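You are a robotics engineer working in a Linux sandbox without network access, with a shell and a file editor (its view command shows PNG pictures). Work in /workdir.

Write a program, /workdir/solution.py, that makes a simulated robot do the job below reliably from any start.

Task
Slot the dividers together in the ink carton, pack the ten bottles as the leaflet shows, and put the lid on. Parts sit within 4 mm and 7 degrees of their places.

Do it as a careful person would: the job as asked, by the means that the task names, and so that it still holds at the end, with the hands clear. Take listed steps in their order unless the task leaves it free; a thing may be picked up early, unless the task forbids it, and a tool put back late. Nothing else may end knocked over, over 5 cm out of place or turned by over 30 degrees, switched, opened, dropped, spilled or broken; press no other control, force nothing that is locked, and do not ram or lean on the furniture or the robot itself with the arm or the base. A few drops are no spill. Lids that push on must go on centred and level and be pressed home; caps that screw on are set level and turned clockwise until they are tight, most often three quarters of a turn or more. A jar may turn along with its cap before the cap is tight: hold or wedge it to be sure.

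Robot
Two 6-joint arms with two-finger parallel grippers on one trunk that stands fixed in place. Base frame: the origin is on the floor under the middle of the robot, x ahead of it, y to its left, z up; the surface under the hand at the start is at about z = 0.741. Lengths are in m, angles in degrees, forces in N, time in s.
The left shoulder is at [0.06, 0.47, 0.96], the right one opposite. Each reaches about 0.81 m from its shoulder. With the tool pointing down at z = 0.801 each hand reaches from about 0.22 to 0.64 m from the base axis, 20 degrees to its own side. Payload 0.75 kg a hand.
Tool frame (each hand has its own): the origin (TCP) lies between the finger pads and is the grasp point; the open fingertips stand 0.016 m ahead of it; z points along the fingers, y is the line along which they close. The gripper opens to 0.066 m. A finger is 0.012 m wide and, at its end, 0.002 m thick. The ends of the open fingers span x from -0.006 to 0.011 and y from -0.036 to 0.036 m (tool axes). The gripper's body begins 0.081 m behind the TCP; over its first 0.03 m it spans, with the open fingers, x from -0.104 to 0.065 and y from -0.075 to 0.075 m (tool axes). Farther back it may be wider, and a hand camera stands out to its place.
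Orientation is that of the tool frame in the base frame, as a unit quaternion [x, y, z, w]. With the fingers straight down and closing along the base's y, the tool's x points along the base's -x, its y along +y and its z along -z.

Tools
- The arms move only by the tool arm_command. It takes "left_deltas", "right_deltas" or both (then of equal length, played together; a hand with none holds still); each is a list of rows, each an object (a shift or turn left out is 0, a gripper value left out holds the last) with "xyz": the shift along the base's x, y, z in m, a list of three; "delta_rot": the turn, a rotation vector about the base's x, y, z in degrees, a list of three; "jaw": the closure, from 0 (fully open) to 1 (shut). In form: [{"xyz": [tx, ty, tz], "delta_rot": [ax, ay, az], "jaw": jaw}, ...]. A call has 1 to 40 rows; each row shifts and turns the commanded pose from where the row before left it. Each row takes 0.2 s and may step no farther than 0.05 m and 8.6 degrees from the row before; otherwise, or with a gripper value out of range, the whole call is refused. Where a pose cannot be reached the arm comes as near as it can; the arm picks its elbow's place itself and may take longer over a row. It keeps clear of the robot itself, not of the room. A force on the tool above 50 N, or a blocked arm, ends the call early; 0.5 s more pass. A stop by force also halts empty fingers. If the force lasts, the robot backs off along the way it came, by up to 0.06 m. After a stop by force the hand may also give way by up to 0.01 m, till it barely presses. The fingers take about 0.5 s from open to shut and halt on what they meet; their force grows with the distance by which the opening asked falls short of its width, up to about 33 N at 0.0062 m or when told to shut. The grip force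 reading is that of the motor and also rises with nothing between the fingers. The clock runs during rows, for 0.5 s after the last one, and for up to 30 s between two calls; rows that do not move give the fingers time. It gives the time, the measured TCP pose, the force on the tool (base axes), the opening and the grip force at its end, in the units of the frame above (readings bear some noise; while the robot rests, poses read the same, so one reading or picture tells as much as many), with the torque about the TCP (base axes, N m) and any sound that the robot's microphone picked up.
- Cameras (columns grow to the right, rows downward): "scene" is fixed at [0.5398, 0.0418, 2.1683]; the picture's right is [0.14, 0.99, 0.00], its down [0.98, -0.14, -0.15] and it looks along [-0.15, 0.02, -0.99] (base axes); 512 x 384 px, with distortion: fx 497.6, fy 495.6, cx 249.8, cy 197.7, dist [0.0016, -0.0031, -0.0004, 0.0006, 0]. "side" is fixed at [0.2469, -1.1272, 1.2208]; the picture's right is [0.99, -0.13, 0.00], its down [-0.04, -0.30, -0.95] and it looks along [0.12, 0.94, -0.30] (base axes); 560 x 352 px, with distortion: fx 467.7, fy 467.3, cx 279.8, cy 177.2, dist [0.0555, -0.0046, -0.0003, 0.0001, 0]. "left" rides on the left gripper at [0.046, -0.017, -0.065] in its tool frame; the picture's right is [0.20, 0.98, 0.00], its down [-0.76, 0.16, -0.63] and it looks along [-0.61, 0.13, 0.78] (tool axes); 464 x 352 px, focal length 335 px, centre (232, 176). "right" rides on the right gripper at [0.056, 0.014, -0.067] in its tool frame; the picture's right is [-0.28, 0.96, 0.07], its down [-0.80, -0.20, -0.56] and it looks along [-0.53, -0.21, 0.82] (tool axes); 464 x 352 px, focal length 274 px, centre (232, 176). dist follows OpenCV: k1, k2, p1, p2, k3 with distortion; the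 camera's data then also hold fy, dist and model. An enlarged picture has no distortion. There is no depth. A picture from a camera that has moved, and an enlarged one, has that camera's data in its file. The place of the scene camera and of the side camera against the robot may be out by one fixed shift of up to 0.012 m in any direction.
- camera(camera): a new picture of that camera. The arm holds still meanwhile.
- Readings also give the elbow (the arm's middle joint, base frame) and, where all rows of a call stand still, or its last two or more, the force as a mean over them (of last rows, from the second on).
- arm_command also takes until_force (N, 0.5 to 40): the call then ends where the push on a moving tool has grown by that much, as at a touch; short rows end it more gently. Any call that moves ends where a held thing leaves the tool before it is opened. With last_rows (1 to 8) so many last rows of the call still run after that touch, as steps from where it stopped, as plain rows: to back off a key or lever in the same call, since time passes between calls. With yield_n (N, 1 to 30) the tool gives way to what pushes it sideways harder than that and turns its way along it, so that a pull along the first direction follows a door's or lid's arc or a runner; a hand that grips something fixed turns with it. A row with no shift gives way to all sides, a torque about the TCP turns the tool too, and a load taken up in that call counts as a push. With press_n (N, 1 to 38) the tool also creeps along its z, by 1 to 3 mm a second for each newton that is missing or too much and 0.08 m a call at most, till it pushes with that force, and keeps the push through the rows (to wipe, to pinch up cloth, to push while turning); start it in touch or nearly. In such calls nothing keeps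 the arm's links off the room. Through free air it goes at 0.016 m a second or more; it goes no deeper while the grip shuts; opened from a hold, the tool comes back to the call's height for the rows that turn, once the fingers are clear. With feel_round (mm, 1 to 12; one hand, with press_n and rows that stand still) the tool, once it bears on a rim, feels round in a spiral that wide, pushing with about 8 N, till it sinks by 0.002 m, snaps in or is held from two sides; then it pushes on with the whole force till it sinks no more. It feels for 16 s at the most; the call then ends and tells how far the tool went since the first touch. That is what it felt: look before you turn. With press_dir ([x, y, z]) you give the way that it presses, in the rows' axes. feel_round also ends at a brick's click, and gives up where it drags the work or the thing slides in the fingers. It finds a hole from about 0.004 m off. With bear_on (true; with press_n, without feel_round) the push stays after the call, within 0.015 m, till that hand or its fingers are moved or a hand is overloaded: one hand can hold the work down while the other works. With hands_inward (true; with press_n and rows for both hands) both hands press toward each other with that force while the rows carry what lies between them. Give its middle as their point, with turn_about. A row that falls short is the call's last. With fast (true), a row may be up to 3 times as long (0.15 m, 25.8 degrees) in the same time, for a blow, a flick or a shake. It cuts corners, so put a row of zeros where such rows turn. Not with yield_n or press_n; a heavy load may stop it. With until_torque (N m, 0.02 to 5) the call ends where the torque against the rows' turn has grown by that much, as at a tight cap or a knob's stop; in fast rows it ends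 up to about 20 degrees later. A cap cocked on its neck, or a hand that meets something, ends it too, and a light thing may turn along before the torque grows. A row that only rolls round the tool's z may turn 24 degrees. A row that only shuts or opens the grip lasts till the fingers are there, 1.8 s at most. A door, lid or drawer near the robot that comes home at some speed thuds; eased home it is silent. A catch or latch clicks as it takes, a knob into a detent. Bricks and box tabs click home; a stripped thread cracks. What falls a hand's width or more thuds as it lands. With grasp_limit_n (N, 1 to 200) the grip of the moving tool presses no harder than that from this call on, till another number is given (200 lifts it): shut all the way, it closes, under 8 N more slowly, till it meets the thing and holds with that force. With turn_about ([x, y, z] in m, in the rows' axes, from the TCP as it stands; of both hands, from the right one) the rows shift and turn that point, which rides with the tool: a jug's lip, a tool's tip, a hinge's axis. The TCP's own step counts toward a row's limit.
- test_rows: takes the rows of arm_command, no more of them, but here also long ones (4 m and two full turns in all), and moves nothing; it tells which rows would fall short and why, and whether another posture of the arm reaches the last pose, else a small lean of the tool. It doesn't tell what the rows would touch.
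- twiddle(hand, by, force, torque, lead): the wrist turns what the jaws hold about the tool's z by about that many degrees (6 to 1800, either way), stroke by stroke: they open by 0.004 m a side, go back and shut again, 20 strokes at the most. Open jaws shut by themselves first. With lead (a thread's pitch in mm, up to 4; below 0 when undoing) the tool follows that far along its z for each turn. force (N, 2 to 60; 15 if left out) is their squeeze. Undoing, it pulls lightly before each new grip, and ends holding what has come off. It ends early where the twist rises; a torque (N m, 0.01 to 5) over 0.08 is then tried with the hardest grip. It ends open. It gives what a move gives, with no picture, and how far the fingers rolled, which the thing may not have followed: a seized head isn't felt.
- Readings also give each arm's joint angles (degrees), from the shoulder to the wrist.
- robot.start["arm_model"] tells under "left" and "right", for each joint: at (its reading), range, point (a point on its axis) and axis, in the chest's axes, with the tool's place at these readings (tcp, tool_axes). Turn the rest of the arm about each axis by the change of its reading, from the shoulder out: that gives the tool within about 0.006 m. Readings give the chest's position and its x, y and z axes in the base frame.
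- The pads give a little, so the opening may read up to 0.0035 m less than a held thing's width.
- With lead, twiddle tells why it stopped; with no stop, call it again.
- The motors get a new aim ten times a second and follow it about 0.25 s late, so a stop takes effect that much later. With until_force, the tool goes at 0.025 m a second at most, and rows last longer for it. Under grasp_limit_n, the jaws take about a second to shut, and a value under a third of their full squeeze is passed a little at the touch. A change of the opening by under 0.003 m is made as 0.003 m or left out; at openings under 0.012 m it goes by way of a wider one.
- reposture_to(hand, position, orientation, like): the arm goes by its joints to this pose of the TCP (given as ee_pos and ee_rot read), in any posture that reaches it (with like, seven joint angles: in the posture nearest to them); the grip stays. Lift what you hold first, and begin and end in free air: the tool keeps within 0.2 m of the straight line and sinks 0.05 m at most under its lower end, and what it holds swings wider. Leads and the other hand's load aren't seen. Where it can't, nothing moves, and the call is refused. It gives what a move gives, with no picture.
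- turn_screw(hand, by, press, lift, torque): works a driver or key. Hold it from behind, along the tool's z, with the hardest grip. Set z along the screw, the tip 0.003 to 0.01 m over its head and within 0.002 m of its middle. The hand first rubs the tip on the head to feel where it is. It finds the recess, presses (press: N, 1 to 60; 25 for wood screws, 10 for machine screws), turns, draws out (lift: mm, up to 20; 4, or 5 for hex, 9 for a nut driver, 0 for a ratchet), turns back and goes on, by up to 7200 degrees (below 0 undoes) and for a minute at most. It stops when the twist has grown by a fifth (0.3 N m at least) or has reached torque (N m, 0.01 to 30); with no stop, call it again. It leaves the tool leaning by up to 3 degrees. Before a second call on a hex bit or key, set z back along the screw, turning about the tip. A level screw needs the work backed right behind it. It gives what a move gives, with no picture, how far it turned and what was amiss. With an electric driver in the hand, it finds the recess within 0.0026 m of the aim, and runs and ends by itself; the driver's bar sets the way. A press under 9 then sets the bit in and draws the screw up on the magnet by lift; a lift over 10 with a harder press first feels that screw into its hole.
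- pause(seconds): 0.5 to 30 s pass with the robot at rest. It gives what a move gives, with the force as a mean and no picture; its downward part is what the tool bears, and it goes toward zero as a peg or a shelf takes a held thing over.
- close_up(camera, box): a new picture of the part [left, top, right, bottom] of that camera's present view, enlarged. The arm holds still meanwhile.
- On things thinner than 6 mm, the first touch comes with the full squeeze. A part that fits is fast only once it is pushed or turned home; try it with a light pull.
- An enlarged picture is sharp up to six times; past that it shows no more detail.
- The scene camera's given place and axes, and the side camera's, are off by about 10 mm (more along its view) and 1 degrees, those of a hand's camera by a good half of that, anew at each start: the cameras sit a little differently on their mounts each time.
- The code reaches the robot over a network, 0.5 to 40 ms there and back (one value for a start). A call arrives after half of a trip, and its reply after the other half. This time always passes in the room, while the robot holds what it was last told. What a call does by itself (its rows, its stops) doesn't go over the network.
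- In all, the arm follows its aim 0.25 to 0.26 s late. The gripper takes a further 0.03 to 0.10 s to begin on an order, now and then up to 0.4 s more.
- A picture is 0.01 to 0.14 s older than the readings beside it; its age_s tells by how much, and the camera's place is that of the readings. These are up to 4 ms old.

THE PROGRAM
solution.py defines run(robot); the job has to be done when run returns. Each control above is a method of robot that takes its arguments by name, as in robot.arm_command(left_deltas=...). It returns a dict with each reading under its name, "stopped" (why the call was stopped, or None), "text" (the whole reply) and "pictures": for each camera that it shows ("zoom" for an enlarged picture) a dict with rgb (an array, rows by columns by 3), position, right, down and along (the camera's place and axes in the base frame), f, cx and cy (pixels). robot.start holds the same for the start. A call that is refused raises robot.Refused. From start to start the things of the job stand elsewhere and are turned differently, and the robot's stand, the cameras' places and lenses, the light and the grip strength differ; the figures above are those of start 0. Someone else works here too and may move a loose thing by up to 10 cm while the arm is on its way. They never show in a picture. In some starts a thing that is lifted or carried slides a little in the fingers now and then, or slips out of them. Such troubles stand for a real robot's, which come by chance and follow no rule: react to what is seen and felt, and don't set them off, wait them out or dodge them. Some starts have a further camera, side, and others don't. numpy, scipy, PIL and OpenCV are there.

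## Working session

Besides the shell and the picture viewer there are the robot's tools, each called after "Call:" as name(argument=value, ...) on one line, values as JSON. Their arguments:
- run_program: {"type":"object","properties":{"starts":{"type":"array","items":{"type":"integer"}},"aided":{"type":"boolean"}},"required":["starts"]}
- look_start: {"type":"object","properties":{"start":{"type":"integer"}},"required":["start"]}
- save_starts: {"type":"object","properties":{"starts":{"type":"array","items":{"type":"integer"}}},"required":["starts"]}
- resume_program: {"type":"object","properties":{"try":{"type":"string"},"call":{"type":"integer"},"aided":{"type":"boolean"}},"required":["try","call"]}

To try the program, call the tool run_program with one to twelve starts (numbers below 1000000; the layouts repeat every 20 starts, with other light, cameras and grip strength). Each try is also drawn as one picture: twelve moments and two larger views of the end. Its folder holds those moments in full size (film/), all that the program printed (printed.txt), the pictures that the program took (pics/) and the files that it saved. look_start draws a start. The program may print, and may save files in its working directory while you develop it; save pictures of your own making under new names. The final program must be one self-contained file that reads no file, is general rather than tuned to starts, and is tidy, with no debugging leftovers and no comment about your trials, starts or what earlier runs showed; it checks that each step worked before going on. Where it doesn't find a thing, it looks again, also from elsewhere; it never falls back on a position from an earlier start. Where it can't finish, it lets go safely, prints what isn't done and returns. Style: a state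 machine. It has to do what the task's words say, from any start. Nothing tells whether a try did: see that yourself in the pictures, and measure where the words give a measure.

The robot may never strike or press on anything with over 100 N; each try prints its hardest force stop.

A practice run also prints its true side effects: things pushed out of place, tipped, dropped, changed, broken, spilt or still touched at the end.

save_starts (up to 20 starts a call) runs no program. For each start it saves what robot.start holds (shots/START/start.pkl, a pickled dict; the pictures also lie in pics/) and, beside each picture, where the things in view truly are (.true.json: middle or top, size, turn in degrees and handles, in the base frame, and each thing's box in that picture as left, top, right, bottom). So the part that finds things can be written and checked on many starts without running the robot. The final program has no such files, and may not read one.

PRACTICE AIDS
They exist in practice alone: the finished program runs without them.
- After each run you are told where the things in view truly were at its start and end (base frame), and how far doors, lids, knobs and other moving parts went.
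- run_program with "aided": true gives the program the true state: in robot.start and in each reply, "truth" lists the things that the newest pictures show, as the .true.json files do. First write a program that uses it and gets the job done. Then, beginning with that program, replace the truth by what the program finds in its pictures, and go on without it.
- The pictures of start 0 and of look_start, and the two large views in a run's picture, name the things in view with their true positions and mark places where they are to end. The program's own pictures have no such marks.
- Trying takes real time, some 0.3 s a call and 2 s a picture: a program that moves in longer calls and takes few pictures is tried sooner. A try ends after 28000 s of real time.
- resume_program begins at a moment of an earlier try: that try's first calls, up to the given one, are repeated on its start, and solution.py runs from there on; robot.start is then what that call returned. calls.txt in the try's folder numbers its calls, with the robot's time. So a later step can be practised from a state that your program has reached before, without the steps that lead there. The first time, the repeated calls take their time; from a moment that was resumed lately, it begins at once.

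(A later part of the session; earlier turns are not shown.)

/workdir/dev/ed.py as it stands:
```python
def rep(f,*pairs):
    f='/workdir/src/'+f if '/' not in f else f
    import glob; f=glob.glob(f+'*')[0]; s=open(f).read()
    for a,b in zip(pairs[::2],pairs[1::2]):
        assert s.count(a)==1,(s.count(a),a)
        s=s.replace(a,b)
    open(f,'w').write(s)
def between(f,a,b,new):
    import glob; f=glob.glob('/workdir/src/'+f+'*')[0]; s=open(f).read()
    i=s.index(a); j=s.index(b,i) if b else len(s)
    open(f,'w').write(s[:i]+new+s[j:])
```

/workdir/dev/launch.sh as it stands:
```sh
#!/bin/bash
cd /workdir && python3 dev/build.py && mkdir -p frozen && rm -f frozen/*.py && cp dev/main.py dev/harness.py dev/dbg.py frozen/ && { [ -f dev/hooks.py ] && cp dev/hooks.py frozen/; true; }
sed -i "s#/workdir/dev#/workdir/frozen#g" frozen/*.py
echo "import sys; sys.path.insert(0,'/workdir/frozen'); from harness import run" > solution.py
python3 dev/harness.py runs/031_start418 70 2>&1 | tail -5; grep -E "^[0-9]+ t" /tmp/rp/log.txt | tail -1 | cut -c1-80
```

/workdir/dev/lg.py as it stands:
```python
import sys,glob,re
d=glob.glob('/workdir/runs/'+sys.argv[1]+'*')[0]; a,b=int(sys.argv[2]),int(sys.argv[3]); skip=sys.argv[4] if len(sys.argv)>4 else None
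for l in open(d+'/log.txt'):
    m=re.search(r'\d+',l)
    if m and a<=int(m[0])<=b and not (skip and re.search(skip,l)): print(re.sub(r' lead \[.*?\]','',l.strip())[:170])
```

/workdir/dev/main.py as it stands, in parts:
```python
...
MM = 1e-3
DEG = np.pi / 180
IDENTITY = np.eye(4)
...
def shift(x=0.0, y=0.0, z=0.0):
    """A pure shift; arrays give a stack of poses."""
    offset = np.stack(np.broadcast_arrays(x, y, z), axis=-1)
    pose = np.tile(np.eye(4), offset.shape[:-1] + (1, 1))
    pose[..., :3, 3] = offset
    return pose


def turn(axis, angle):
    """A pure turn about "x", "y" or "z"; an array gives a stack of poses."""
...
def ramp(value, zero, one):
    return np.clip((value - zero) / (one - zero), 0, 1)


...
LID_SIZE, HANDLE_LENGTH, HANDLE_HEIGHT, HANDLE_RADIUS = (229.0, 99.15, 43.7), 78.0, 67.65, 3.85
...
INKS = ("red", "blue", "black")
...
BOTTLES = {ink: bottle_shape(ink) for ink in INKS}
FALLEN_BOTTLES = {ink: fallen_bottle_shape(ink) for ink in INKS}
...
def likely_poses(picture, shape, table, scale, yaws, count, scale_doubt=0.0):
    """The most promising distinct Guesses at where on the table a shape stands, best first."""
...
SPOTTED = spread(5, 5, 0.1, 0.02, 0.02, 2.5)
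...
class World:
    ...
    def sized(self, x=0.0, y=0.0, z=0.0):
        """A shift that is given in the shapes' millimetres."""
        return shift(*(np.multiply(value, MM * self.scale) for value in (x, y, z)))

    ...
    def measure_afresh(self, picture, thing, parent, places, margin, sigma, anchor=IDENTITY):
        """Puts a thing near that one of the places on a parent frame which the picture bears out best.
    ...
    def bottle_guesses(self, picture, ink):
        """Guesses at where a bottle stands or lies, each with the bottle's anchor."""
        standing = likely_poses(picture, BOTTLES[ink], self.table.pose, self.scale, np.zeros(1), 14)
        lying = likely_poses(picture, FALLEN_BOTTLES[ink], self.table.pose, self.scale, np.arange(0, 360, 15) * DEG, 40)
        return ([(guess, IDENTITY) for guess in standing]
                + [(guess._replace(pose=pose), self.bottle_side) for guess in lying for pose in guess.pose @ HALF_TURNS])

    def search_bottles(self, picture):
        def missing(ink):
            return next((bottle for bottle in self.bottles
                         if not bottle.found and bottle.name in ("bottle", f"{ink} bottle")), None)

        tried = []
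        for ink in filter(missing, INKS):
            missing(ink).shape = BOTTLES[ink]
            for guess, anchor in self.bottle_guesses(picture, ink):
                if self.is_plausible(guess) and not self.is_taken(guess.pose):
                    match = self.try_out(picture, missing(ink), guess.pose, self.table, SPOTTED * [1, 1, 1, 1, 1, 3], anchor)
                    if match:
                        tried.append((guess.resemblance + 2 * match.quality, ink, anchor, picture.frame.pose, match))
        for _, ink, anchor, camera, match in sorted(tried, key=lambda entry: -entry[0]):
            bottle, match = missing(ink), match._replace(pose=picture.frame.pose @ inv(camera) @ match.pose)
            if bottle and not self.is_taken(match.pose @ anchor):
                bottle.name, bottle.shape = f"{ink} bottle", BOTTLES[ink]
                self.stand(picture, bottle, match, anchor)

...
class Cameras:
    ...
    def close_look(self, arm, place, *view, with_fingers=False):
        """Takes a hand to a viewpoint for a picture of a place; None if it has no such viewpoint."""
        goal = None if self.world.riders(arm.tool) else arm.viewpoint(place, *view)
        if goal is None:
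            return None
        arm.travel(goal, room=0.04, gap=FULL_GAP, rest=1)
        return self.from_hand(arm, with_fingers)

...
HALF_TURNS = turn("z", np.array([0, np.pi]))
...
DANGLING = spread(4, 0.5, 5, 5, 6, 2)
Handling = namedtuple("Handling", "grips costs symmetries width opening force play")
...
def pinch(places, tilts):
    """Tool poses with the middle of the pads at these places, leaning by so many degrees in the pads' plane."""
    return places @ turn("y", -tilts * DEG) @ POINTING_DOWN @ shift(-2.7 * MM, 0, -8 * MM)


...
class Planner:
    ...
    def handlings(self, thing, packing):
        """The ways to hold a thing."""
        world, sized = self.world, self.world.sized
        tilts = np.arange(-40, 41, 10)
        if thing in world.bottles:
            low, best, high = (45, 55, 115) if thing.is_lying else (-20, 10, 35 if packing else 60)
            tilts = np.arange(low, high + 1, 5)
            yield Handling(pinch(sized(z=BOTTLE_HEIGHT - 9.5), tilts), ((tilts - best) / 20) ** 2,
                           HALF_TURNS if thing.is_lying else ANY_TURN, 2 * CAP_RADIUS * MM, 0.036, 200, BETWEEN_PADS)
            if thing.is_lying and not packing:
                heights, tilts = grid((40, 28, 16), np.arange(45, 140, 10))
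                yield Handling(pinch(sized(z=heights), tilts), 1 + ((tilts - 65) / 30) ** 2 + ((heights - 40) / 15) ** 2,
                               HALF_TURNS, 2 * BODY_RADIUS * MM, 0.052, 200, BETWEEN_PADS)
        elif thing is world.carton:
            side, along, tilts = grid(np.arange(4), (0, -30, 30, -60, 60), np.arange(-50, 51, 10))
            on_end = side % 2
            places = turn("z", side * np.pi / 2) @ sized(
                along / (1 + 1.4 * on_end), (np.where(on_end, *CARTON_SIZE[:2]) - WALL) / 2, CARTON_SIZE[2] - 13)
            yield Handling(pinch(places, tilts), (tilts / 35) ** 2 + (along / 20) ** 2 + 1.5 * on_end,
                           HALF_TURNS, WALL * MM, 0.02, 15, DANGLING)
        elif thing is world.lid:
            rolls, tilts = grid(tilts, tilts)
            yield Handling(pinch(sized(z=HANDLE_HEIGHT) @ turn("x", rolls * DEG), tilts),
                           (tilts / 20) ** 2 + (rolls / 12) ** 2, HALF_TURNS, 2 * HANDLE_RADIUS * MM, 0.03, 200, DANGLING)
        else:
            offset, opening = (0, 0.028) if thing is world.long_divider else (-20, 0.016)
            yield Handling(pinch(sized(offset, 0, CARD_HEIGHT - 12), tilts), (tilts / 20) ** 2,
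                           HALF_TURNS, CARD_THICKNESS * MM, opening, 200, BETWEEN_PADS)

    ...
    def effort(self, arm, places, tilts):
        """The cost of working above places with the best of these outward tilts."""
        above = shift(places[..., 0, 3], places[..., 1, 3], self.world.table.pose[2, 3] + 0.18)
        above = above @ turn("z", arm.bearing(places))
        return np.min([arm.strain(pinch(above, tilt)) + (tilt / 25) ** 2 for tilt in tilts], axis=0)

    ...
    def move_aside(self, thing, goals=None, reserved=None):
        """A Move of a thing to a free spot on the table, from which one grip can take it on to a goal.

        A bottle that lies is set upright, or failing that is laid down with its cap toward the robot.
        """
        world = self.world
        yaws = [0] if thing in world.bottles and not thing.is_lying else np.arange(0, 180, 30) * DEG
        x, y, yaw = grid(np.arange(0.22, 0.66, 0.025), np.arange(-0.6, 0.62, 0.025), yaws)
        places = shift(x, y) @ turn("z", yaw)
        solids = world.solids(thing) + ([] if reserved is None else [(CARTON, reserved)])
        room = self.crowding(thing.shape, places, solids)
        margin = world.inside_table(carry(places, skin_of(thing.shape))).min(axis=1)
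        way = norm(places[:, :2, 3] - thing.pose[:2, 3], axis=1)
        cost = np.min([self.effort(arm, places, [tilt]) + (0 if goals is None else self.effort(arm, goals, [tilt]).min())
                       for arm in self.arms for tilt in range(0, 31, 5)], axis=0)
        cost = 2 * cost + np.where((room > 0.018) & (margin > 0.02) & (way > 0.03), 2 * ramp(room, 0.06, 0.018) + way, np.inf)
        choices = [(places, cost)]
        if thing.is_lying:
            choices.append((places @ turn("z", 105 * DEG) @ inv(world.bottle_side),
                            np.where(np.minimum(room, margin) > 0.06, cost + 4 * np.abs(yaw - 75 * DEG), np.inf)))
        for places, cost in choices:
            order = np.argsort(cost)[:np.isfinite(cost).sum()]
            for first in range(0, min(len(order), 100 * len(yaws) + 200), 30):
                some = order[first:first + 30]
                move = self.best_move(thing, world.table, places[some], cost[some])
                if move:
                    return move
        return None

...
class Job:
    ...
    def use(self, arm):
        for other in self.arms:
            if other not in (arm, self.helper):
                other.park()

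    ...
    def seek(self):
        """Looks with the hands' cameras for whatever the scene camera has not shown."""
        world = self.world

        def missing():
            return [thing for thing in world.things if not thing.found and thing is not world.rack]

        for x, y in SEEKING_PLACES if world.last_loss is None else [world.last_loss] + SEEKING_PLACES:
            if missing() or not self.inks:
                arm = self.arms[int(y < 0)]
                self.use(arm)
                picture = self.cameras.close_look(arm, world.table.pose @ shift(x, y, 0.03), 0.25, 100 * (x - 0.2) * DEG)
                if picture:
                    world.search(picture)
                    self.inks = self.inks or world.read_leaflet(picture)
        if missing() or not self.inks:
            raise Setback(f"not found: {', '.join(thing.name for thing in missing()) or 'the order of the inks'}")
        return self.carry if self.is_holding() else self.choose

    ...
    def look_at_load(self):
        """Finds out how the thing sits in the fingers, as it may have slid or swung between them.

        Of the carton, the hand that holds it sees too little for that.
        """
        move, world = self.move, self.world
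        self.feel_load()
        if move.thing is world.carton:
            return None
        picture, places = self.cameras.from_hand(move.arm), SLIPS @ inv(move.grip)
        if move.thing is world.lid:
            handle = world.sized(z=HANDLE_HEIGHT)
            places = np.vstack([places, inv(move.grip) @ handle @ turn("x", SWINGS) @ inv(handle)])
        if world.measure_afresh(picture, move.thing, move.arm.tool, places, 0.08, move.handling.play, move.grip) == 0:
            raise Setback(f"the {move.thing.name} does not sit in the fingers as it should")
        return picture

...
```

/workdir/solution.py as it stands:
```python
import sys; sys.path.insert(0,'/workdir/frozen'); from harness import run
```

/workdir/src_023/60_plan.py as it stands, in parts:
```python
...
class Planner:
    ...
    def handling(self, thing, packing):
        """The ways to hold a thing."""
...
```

```bash
cd /workdir/dev && python3 - <<'E'
from ed import *
rep('70','''        Of the carton, the hand that holds it sees too little for that.
        """''','''        Of the carton, the hand that holds it sees too little for that. A thing that is being put back
        goes on its way even if it cannot be made out.
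        """''',
'''        if world.measure_afresh(picture, move.thing, move.arm.tool, places, 0.08, move.handling.play, move.grip) == 0:
''','''        seen = world.measure_afresh(picture, move.thing, move.arm.tool, places, 0.08, move.handling.play, move.grip)
        if seen == 0 and move is not self.way_back:
''')
E
cd /workdir && awk 'length>120{print FILENAME":"FNR": "length}' src/*; python3 dev/lg.py 034_start301 303 700 'mv|see' 2>/dev/null| cut -c1-200 | head -70 || true; cd dev;  python3 lg.py 034_start301 303 700 'mv|see' | cut -c1-200 | head -70
```

```text
src/40_world.py:299: 121
src/40_world.py:311: 125
src/60_plan.py:46: 121
src/60_plan.py:58: 122
src/60_plan.py:197: 121
src/60_plan.py:199: 126
src/70_job.py:125: 121
303 t445 VERIFY>choose est [0.4 -0.3 0.4 0.8 -0.1 0.1]
PICK 303 5 long divider True
305 t448 INSPECT>grasp
312 t456 GRASP>take_up
315 t458 TAKE_UP>carry
316 t461 CARRY>align
317 t461 PUT_BACK>survey
318 t464 CARRY>align
325 t471 ALIGN>lower est [0.1 0.2 17.1 0.1 0 -0.1]
329 t479 LOWER>back_off est [0.3 3.1 12.5 0.8 0 -0.2]
330 t481 BACK_OFF>carry
331 t482 CARRY>align
336 t487 ALIGN>lower est [-0.3 0.5 18.9 0.1 -0.1 0.1]
341 t499 LOWER>back_off est [0.6 3.3 12 0.8 -0.2 -0.1]
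342 t500 BACK_OFF>carry
343 t502 CARRY>align
353 t522 ALIGN>lower est [-0.4 0.4 18.7 -0.3 0 0]
357 t530 LOWER>back_off est [0.1 2.8 13 0.3 -0.1 0.1]
358 t532 BACK_OFF>carry
359 t533 CARRY>align
369 t554 ALIGN>lower est [-0.5 0.5 19.3 0 0.2 0]
373 t562 LOWER>back_off est [1.2 3 12.7 0.6 -0.1 0.2]
374 t564 BACK_OFF>carry
375 t565 CARRY>align
384 t585 ALIGN>lower est [-0.5 -0.5 16.7 -0.2 0.3 -0.1]
388 t593 LOWER>back_off est [0 3.3 12.8 0.6 0.1 -0.2]
389 t595 BACK_OFF>carry
390 t596 CARRY>align
400 t617 ALIGN>lower est [0 -0.3 18.6 -0.2 -0.1 0]
404 t625 LOWER>back_off est [0.4 3.2 12.8 0.6 -0.2 0.1]
405 t627 BACK_OFF>carry
406 t628 CARRY>align
418 t650 ALIGN>lower est [0.5 0.1 18.7 0.2 0 0.3]
422 t658 LOWER>back_off est [1.3 4 12.6 0.9 -0.3 0.3]
423 t660 BACK_OFF>carry
424 t661 CARRY>align
432 t680 ALIGN>lower est [-0.4 -0.1 18.5 0.1 -0.3 0.3]
436 t688 LOWER>back_off est [-0.2 2.9 13.3 0.8 -0.1 -0.2]
437 t690 BACK_OFF>carry
438 t691 CARRY>align
449 t712 ALIGN>lower est [-0.2 -0.3 17.4 0 0.2 0]
453 t720 LOWER>back_off est [0.4 3.2 12.8 0.5 -0.1 -0.1]
454 t722 BACK_OFF>carry
455 t723 CARRY>align
464 t743 ALIGN>lower est [0 0 18.9 0.2 0.2 0]
469 t754 LOWER>back_off est [0.2 2.2 11.9 0.6 0.1 -0.2]
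PRINT 470 Setback: the long divider does not go in.
471 t757 RECOVER>put_back
471 t757 PUT_BACK>survey
482 t762 SEEK>carry
483 t770 CARRY>align
489 t775 ALIGN>lower est [0.1 -0.5 18.2 -0.1 0 0.3]
493 t784 LOWER>back_off est [0.2 4.2 12.4 0.9 -0.1 0.4]
494 t786 BACK_OFF>carry
495 t787 CARRY>align
500 t792 ALIGN>lower est [0 -0.3 18 0.1 0.2 0.1]
504 t800 LOWER>back_off est [0.7 3.7 12 0.8 -0.3 0.3]
505 t802 BACK_OFF>carry
506 t802 CARRY>align
516 t823 ALIGN>lower est [-0.5 0.1 18.8 -0.2 0 0.2]
520 t832 LOWER>back_off est [0.7 3.5 13.1 0.4 -0.1 0.3]
521 t833 BACK_OFF>carry
522 t834 CARRY>align
532 t855 ALIGN>lower est [0.4 0.6 17.7 0.1 0.2 0.1]
536 t863 LOWER>back_off est [1.3 3.4 13.9 0.6 -0.3 0.4]
537 t864 BACK_OFF>carry
538 t865 CARRY>align
548 t886 ALIGN>lower est [0.1 0.2 17.9 0 0 0.2]
552 t894 LOWER>back_off est [1 3.1 12.6 0.7 -0.1 0]
553 t896 BACK_OFF>carry
303 t445 VERIFY>choose est [0.4 -0.3 0.4 0.8 -0.1 0.1]
PICK 303 5 long divider True
305 t448 INSPECT>grasp
312 t456 GRASP>take_up
315 t458 TAKE_UP>carry
316 t461 CARRY>align
317 t461 PUT_BACK>survey
318 t464 CARRY>align
325 t471 ALIGN>lower est [0.1 0.2 17.1 0.1 0 -0.1]
329 t479 LOWER>back_off est [0.3 3.1 12.5 0.8 0 -0.2]
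330 t481 BACK_OFF>carry
331 t482 CARRY>align
336 t487 ALIGN>lower est [-0.3 0.5 18.9 0.1 -0.1 0.1]
341 t499 LOWER>back_off est [0.6 3.3 12 0.8 -0.2 -0.1]
342 t500 BACK_OFF>carry
343 t502 CARRY>align
353 t522 ALIGN>lower est [-0.4 0.4 18.7 -0.3 0 0]
357 t530 LOWER>back_off est [0.1 2.8 13 0.3 -0.1 0.1]
358 t532 BACK_OFF>carry
359 t533 CARRY>align
369 t554 ALIGN>lower est [-0.5 0.5 19.3 0 0.2 0]
373 t562 LOWER>back_off est [1.2 3 12.7 0.6 -0.1 0.2]
374 t564 BACK_OFF>carry
375 t565 CARRY>align
384 t585 ALIGN>lower est [-0.5 -0.5 16.7 -0.2 0.3 -0.1]
388 t593 LOWER>back_off est [0 3.3 12.8 0.6 0.1 -0.2]
389 t595 BACK_OFF>carry
390 t596 CARRY>align
400 t617 ALIGN>lower est [0 -0.3 18.6 -0.2 -0.1 0]
404 t625 LOWER>back_off est [0.4 3.2 12.8 0.6 -0.2 0.1]
405 t627 BACK_OFF>carry
406 t628 CARRY>align
418 t650 ALIGN>lower est [0.5 0.1 18.7 0.2 0 0.3]
422 t658 LOWER>back_off est [1.3 4 12.6 0.9 -0.3 0.3]
423 t660 BACK_OFF>carry
424 t661 CARRY>align
432 t680 ALIGN>lower est [-0.4 -0.1 18.5 0.1 -0.3 0.3]
436 t688 LOWER>back_off est [-0.2 2.9 13.3 0.8 -0.1 -0.2]
437 t690 BACK_OFF>carry
438 t691 CARRY>align
449 t712 ALIGN>lower est [-0.2 -0.3 17.4 0 0.2 0]
453 t720 LOWER>back_off est [0.4 3.2 12.8 0.5 -0.1 -0.1]
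454 t722 BACK_OFF>carry
455 t723 CARRY>align
464 t743 ALIGN>lower est [0 0 18.9 0.2 0.2 0]
469 t754 LOWER>back_off est [0.2 2.2 11.9 0.6 0.1 -0.2]
PRINT 470 Setback: the long divider does not go in.
471 t757 RECOVER>put_back
471 t757 PUT_BACK>survey
482 t762 SEEK>carry
483 t770 CARRY>align
489 t775 ALIGN>lower est [0.1 -0.5 18.2 -0.1 0 0.3]
493 t784 LOWER>back_off est [0.2 4.2 12.4 0.9 -0.1 0.4]
494 t786 BACK_OFF>carry
495 t787 CARRY>align
500 t792 ALIGN>lower est [0 -0.3 18 0.1 0.2 0.1]
504 t800 LOWER>back_off est [0.7 3.7 12 0.8 -0.3 0.3]
505 t802 BACK_OFF>carry
506 t802 CARRY>align
516 t823 ALIGN>lower est [-0.5 0.1 18.8 -0.2 0 0.2]
520 t832 LOWER>back_off est [0.7 3.5 13.1 0.4 -0.1 0.3]
521 t833 BACK_OFF>carry
522 t834 CARRY>align
532 t855 ALIGN>lower est [0.4 0.6 17.7 0.1 0.2 0.1]
536 t863 LOWER>back_off est [1.3 3.4 13.9 0.6 -0.3 0.4]
537 t864 BACK_OFF>carry
538 t865 CARRY>align
548 t886 ALIGN>lower est [0.1 0.2 17.9 0 0 0.2]
552 t894 LOWER>back_off est [1 3.1 12.6 0.7 -0.1 0]
553 t896 BACK_OFF>carry
```

```bash
cd /workdir/dev && python3 - <<'E'
from ed import *
between('40','''        standing = likely_poses(picture, BOTTLES[ink]''','''    def search_bottles''','''        table, yaws = self.table.pose, np.arange(0, 360, 15) * DEG
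        for guess in likely_poses(picture, BOTTLES[ink], table, self.scale, yaws[:1], 14):
            yield guess, IDENTITY
        for guess in likely_poses(picture, FALLEN_BOTTLES[ink], table, self.scale, yaws, 40):
            for pose in guess.pose @ HALF_TURNS:
                yield guess._replace(pose=pose), self.bottle_side

''')
rep('40','''        tried = []
        for ink in filter(missing, INKS):''','''        tried, sigma = [], SPOTTED * [1, 1, 1, 1, 1, 3]
        for ink in filter(missing, INKS):''',
'''self.table, SPOTTED * [1, 1, 1, 1, 1, 3], anchor)''','''self.table, sigma, anchor)''')
rep('60','''                yield Handling(pinch(sized(z=heights), tilts), 1 + ((tilts - 65) / 30) ** 2 + ((heights - 40) / 15) ** 2,
                               HALF_TURNS,''','''                costs = 1 + ((tilts - 65) / 30) ** 2 + ((heights - 40) / 15) ** 2
                yield Handling(pinch(sized(z=heights), tilts), costs,
                               HALF_TURNS,''',
'''            yield Handling(pinch(sized(z=HANDLE_HEIGHT) @ turn("x", rolls * DEG), tilts),
                           (tilts / 20) ** 2 + (rolls / 12) ** 2, HALF_TURNS, 2 * HANDLE_RADIUS * MM, 0.03, 200, DANGLING)''',
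'''            costs = (tilts / 20) ** 2 + (rolls / 12) ** 2
            yield Handling(pinch(sized(z=HANDLE_HEIGHT) @ turn("x", rolls * DEG), tilts), costs,
                           HALF_TURNS, 2 * HANDLE_RADIUS * MM, 0.03, 200, DANGLING)''',
'''        cost = np.min([self.effort(arm, places, [tilt]) + (0 if goals is None else self.effort(arm, goals, [tilt]).min())
                       for arm in self.arms for tilt in range(0, 31, 5)], axis=0)
        cost = 2 * cost + np.where((room > 0.018) & (margin > 0.02) & (way > 0.03), 2 * ramp(room, 0.06, 0.018) + way, np.inf)
''','''        efforts = [self.effort(arm, places, [tilt]) + (0 if goals is None else self.effort(arm, goals, [tilt]).min())
                   for arm in self.arms for tilt in range(0, 31, 5)]
        is_free = (room > 0.018) & (margin > 0.02) & (way > 0.03)
        cost = np.where(is_free, 2 * np.min(efforts, axis=0) + 2 * ramp(room, 0.06, 0.018) + way, np.inf)
''')
rep('70','''                arm = self.arms[int(y < 0)]
                self.use(arm)
                picture = self.cameras.close_look(arm, world.table.pose @ shift(x, y, 0.03), 0.25, 100 * (x - 0.2) * DEG)
''','''                arm, place = self.arms[int(y < 0)], world.table.pose @ shift(x, y, 0.03)
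                self.use(arm)
                picture = self.cameras.close_look(arm, place, 0.25, 100 * (x - 0.2) * DEG)
''')
E
cd /workdir && awk 'length>120{print FILENAME":"FNR": "length}' src/*; export OMP_NUM_THREADS=1; dev/launch.sh; cat dev/build.py; cat dev/harness.py
```

```text
2220 lines
70 t166 GRASP>take_up 
import glob
def build():
    s=''.join(open(f).read() for f in sorted(glob.glob('/workdir/src/*.py')))
    open('/workdir/dev/main.py','w').write(s); return s
if __name__=='__main__': print(len(build().split('\n')),'lines')
import os; os.environ['OMP_NUM_THREADS']=os.environ['OPENBLAS_NUM_THREADS']='1'
import sys,re,glob,pickle,time,traceback; sys.path[:0]=['/workdir/dev','/workdir']
from dbg import *
np.set_printoptions(precision=1,suppress=True,linewidth=200,floatmode='fixed')
U=spread(1,1,1,1,1,1)
class Done(BaseException): pass
Handling.__new__.__defaults__=(BETWEEN_PADS,)
class Rec:
    def __init__(s,robot): s.r=robot; s.start=robot.start; s.Refused=robot.Refused; s.f=open('replies.pkl','wb'); pickle.dump(robot.start,s.f); s.n=0; s.t=0; s.truth=[]; s.last={}
    def __getattr__(s,name):
        def call(**kw):
            r=getattr(s.r,name)(**kw); pickle.dump((name,kw,r),s.f); s.f.flush(); s.n+=1; s.t=r.get('time',s.t); s.truth=r.get('truth',[])
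            if 'time' in r: s.last=r
            return r
        return call
class Replay:
    class Refused(Exception): pass
    def __init__(s,d,upto=1e9): s.f=open(d+'/replies.pkl','rb'); s.start=pickle.load(s.f); s.n=0; s.t=0; s.truth=[]; s.upto=upto; s.last={}
    def __getattr__(s,name):
        def call(**kw):
            try: n,k,r=pickle.load(s.f)
            except EOFError: raise Done
            if n!=name or s.n>=s.upto or k.get('camera')!=kw.get('camera'): raise Done
            s.n+=1; s.t=r.get('time',s.t); s.truth=r.get('truth',[])
            if 'time' in r: s.last=r
            return r
        return call
def shapes():
    d={k:v for k,v in vars(main).items() if isinstance(v,Shape)}; d.update(BOTTLES); d.update({'f'+k:v for k,v in FALLEN_BOTTLES.items()}); return d
def save(job,R,state,out):
    os.makedirs(out+'/ck',exist_ok=True); f=out+'/ck/%03d_%.1f_%s.pkl'%(R.n,R.t,state)
    if glob.glob(out+'/ck/%03d_*'%R.n): return
    names={id(v):k for k,v in shapes().items()}
    class Pk(pickle.Pickler):
        def persistent_id(s,o): return 'robot' if o is R else names.get(id(o)) or ('none' if isinstance(o,Picture) and job.calibrated else None)
    with open(f,'wb') as h: pickle.dump((R.n,state,[R.last.get(s+'_ee_pos') for s in('left','right')],vars(R).get('origin')),h); Pk(h).dump(job)
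def load(f,R):
    S=shapes()
    class Un(pickle.Unpickler):
        def persistent_load(s,p): return R if p=='robot' else S.get(p)
    h=open(f,'rb'); R.n,state,_,origin=pickle.load(h); R.origin=origin or os.path.abspath(os.path.dirname(f)+'/..')
    R.last=R.start; R.t=R.start['time']; R.start=pickle.load(open(R.origin+'/replies.pkl','rb')); job=Un(h).load(); fresh=Job(R)
    for a,b in [(job,fresh),(job.world,fresh.world),(job.cameras,fresh.cameras),(job.planner,fresh.planner),*zip(job.arms,fresh.arms),*zip(job.world.things,fresh.world.things)]:
        for k,v in vars(b).items(): vars(a).setdefault(k,v)
    return job,state
def find_ck(start):
    for f in sorted(glob.glob('/workdir/runs/*/ck/*.pkl'),key=lambda f:(abs(float(os.path.basename(f).split('_')[1])-start['time']),f))[:60]:
        pos=pickle.load(open(f,'rb'))[2]
        if pos[0] is not None and norm(np.subtract(pos,[start[s+'_ee_pos'] for s in('left','right')]))<.002: return f
    raise RuntimeError('no checkpoint')
def go(R,out='.',show=(),hook=None,ck=None,keep=None):
    first=None
    if R.start.get('time',0)>0 and not ck: ck=find_ck(R.start); print('resumed',ck)
    if ck: job,first=load(ck,R)
    else: job=Job(R)
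    log=open(out+'/log.txt','w'); w=job.world; P=lambda *a: print(re.sub(r'(?<=\S) +',' ',' '.join(map(str,a))).replace('[ ','[').replace('-0.0','0').replace('.0 ',' ').replace('.0]',']'),file=log,flush=True); pend=[]
    os.makedirs(out+'/ov',exist_ok=True)
    def flush():
        for n,p,bad in pend:
            if bad or n in show: cv2.imwrite(out+'/ov/%03d.png'%n,overlay(w,p,k=2 if p.rgb.shape[1]<700 else 1))
        pend.clear()
    def wrap(cls,name,after=None,before=None):
        if not hasattr(cls,name): return
        f=getattr(cls,name)
        def g(s,*a,**k):
            b=before(s,*a,**k) if before else None; r=f(s,*a,**k)
            if after: after(s,r,b,*a,**k)
            return r
        g.__name__=name; setattr(cls,name,g)
    def rel(t):
        m=job.move; T=m.base.pose@m.place; e=step_between(T,t.pose); C=m.base.pose[:3,:3].T; s='est %s'%(np.r_[C@e[:3],C@e[3:]]/U)
        c=[u for u in R.truth if 'carton' in u['name']]; us=[u for u in R.truth if u['name'].split()[-1]==t.name.split()[-1]]
        if c and us and m.seat is not None:
            h=us[0]['size'][2]/2; u=min(us,key=lambda u:norm(u['centre']-(t.pose@shift(z=h))[:3,3]-(c[0]['centre']-(w.carton.pose@shift(z=.031))[:3,3])))
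            s+=' true-est %s tilt %s'%((C@(np.subtract(u['centre'],c[0]['centre'])-((t.pose@w.sized(z=(BOTTLE_HEIGHT if 'bottle' in t.name else CARD_HEIGHT)/2))-w.carton.pose@w.sized(z=CARTON_SIZE[2]/2))[:3,3]))*1000,u['tilt'])
        return s
    for name,f in list(vars(Job).items()):
        if name in 'choose_work_place take_up straighten ease put_back pull_rack steady choose_first_short stand_up survey seek calibrate choose inspect grasp carry align lower back_off release verify recover finish press give_up read_leaflet look_closer place_carton final_check set_down'.split():
            def aft(s,r,b,name=name):
                flush(); m=s.move; x=''
                if name.startswith('choose') and m and r in(s.inspect,s.steady): x='%s %s cost %.1f at %s -> %s %s q %s'%(m.arm.side,m.thing.name,m.cost,m.thing.pose[:2,3]*1000,'seat' if m.seat is not None else 'table',np.r_[m.place[:2,3]*1000,yaw_of(m.place)/DEG],m.arm.joints.reading_for(m.base.pose@m.place@m.grip)/DEG)+' tilt %.0f'%(180-tilt_of(m.grip)/DEG)
                if name in ('straighten','stand_up','align','lower','verify','press'): x=rel(m.thing)
                if name=='survey': x='missing %s %s'%([t.name for t in w.things if not t.found],s.inks)
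                if name=='calibrate': x='L %.1f '%(w.scale*220)+' '.join(str(w.belief.mean[A.joints.span]/DEG) for A in s.arms)
                P('%d t%.0f %s>%s %s'%(R.n,R.t,name.upper(),getattr(r,'__name__',r),x))
            wrap(Job,name,aft,lambda s,name=name: keep and save(s,R,name,keep))
    wrap(Cameras,'develop',lambda s,r,b,*a,**k: pend.append([R.n,r,False]))
    last=[None]
    wrap(World,'match',lambda s,r,b,*a,**k: last.__setitem__(0,r))
    def meas(s,r,b,p,t,*a,**k):
        m=last[0]
        if m:
            J=s.relation(p,t); P('    see',R.n,t.name,'q%.2f n%d'%(r or m.quality,m.count),to_step(inv(b)@inv(p.frame.pose)@t.pose)/U,'sd',np.sqrt(np.abs(np.diag(J@s.belief.cov@J.T)))[:6]/U,'' if r else 'FAIL')
            if not r and pend: pend[-1][2]=True
    for nm in ('measure','measure_afresh'): wrap(World,nm,meas,lambda s,p,t,*a,**k: inv(p.frame.pose)@t.pose)
    wrap(World,'learn_camera',lambda s,r,b,*a: P('  learnt',R.n,r))
    wrap(World,'align',lambda s,r,b,*a: P('  attempt',R.n))
    wrap(Arm,'drive',lambda s,r,b,*a,**k: P('      mv',R.n,s.side[0],s.pose[:3,3]*1000,'off',step_between(s.intent,s.pose)/U,'lead',(s.wish+s.sag+s.heading*slack(s.wish)-s.joints.reading)/DEG,''.join('-0+'[int(np.sign(h))+1] for h in s.heading),'gap %.1f'%(s.gap*1000),'F',np.array(R.last[s.side+'_force'])),lambda *a,**k: flush())
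    main.print=lambda *a: (P('PRINT',R.n,*a),print(R.n,*a))
    if hook: hook(job,P)
    try: job.run(*([getattr(job,first)] if first else [job.survey]))
    except Done: pass
    except Exception: P(traceback.format_exc()); print(traceback.format_exc()[-600:])
    flush(); return job
try: from hooks import hook
except ImportError: hook=None
def run(robot):
    R=Rec(robot); t=time.process_time(); job=go(R,keep='.',hook=hook); w=job.world
    print('packed',sum(t.seat is not None for t in w.things),'cpu %.0f'%(time.process_time()-t))
    for cam in ('side','scene'):
        if cam in robot.start['pictures']:
            c=robot.start['pictures'][cam]; d=raised(w.carton.pose,.05)[:3,3]-c['position']; z=d@c['along']; H,W=c['rgb'].shape[:2]
            u=c['cx']+c['f']*(d@c['right'])/z; v=c['cy']+c['f']*(d@c['down'])/z; k=.17*c['f']/z
            robot.close_up(camera=cam,box=[max(0,int(u-k)),max(0,int(v-k*.7)),min(W,int(u+k)),min(H,int(v+k*.7))])
if __name__=='__main__':
    os.makedirs('/tmp/rp',exist_ok=True); show=[int(x) for x in sys.argv[2:]]
    go(Replay(sys.argv[1],max(show) if show else 1e9),'/tmp/rp',show,keep=sys.argv[1] if os.environ.get('KEEP') else None)
```

```bash
cd /workdir && cp dev/main.py solution.py && cp -r src src_035 && python3 -c "import ast;ast.parse(open('solution.py').read())" && wc solution.py
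```

```text
  2219  12748 111637 solution.py
```

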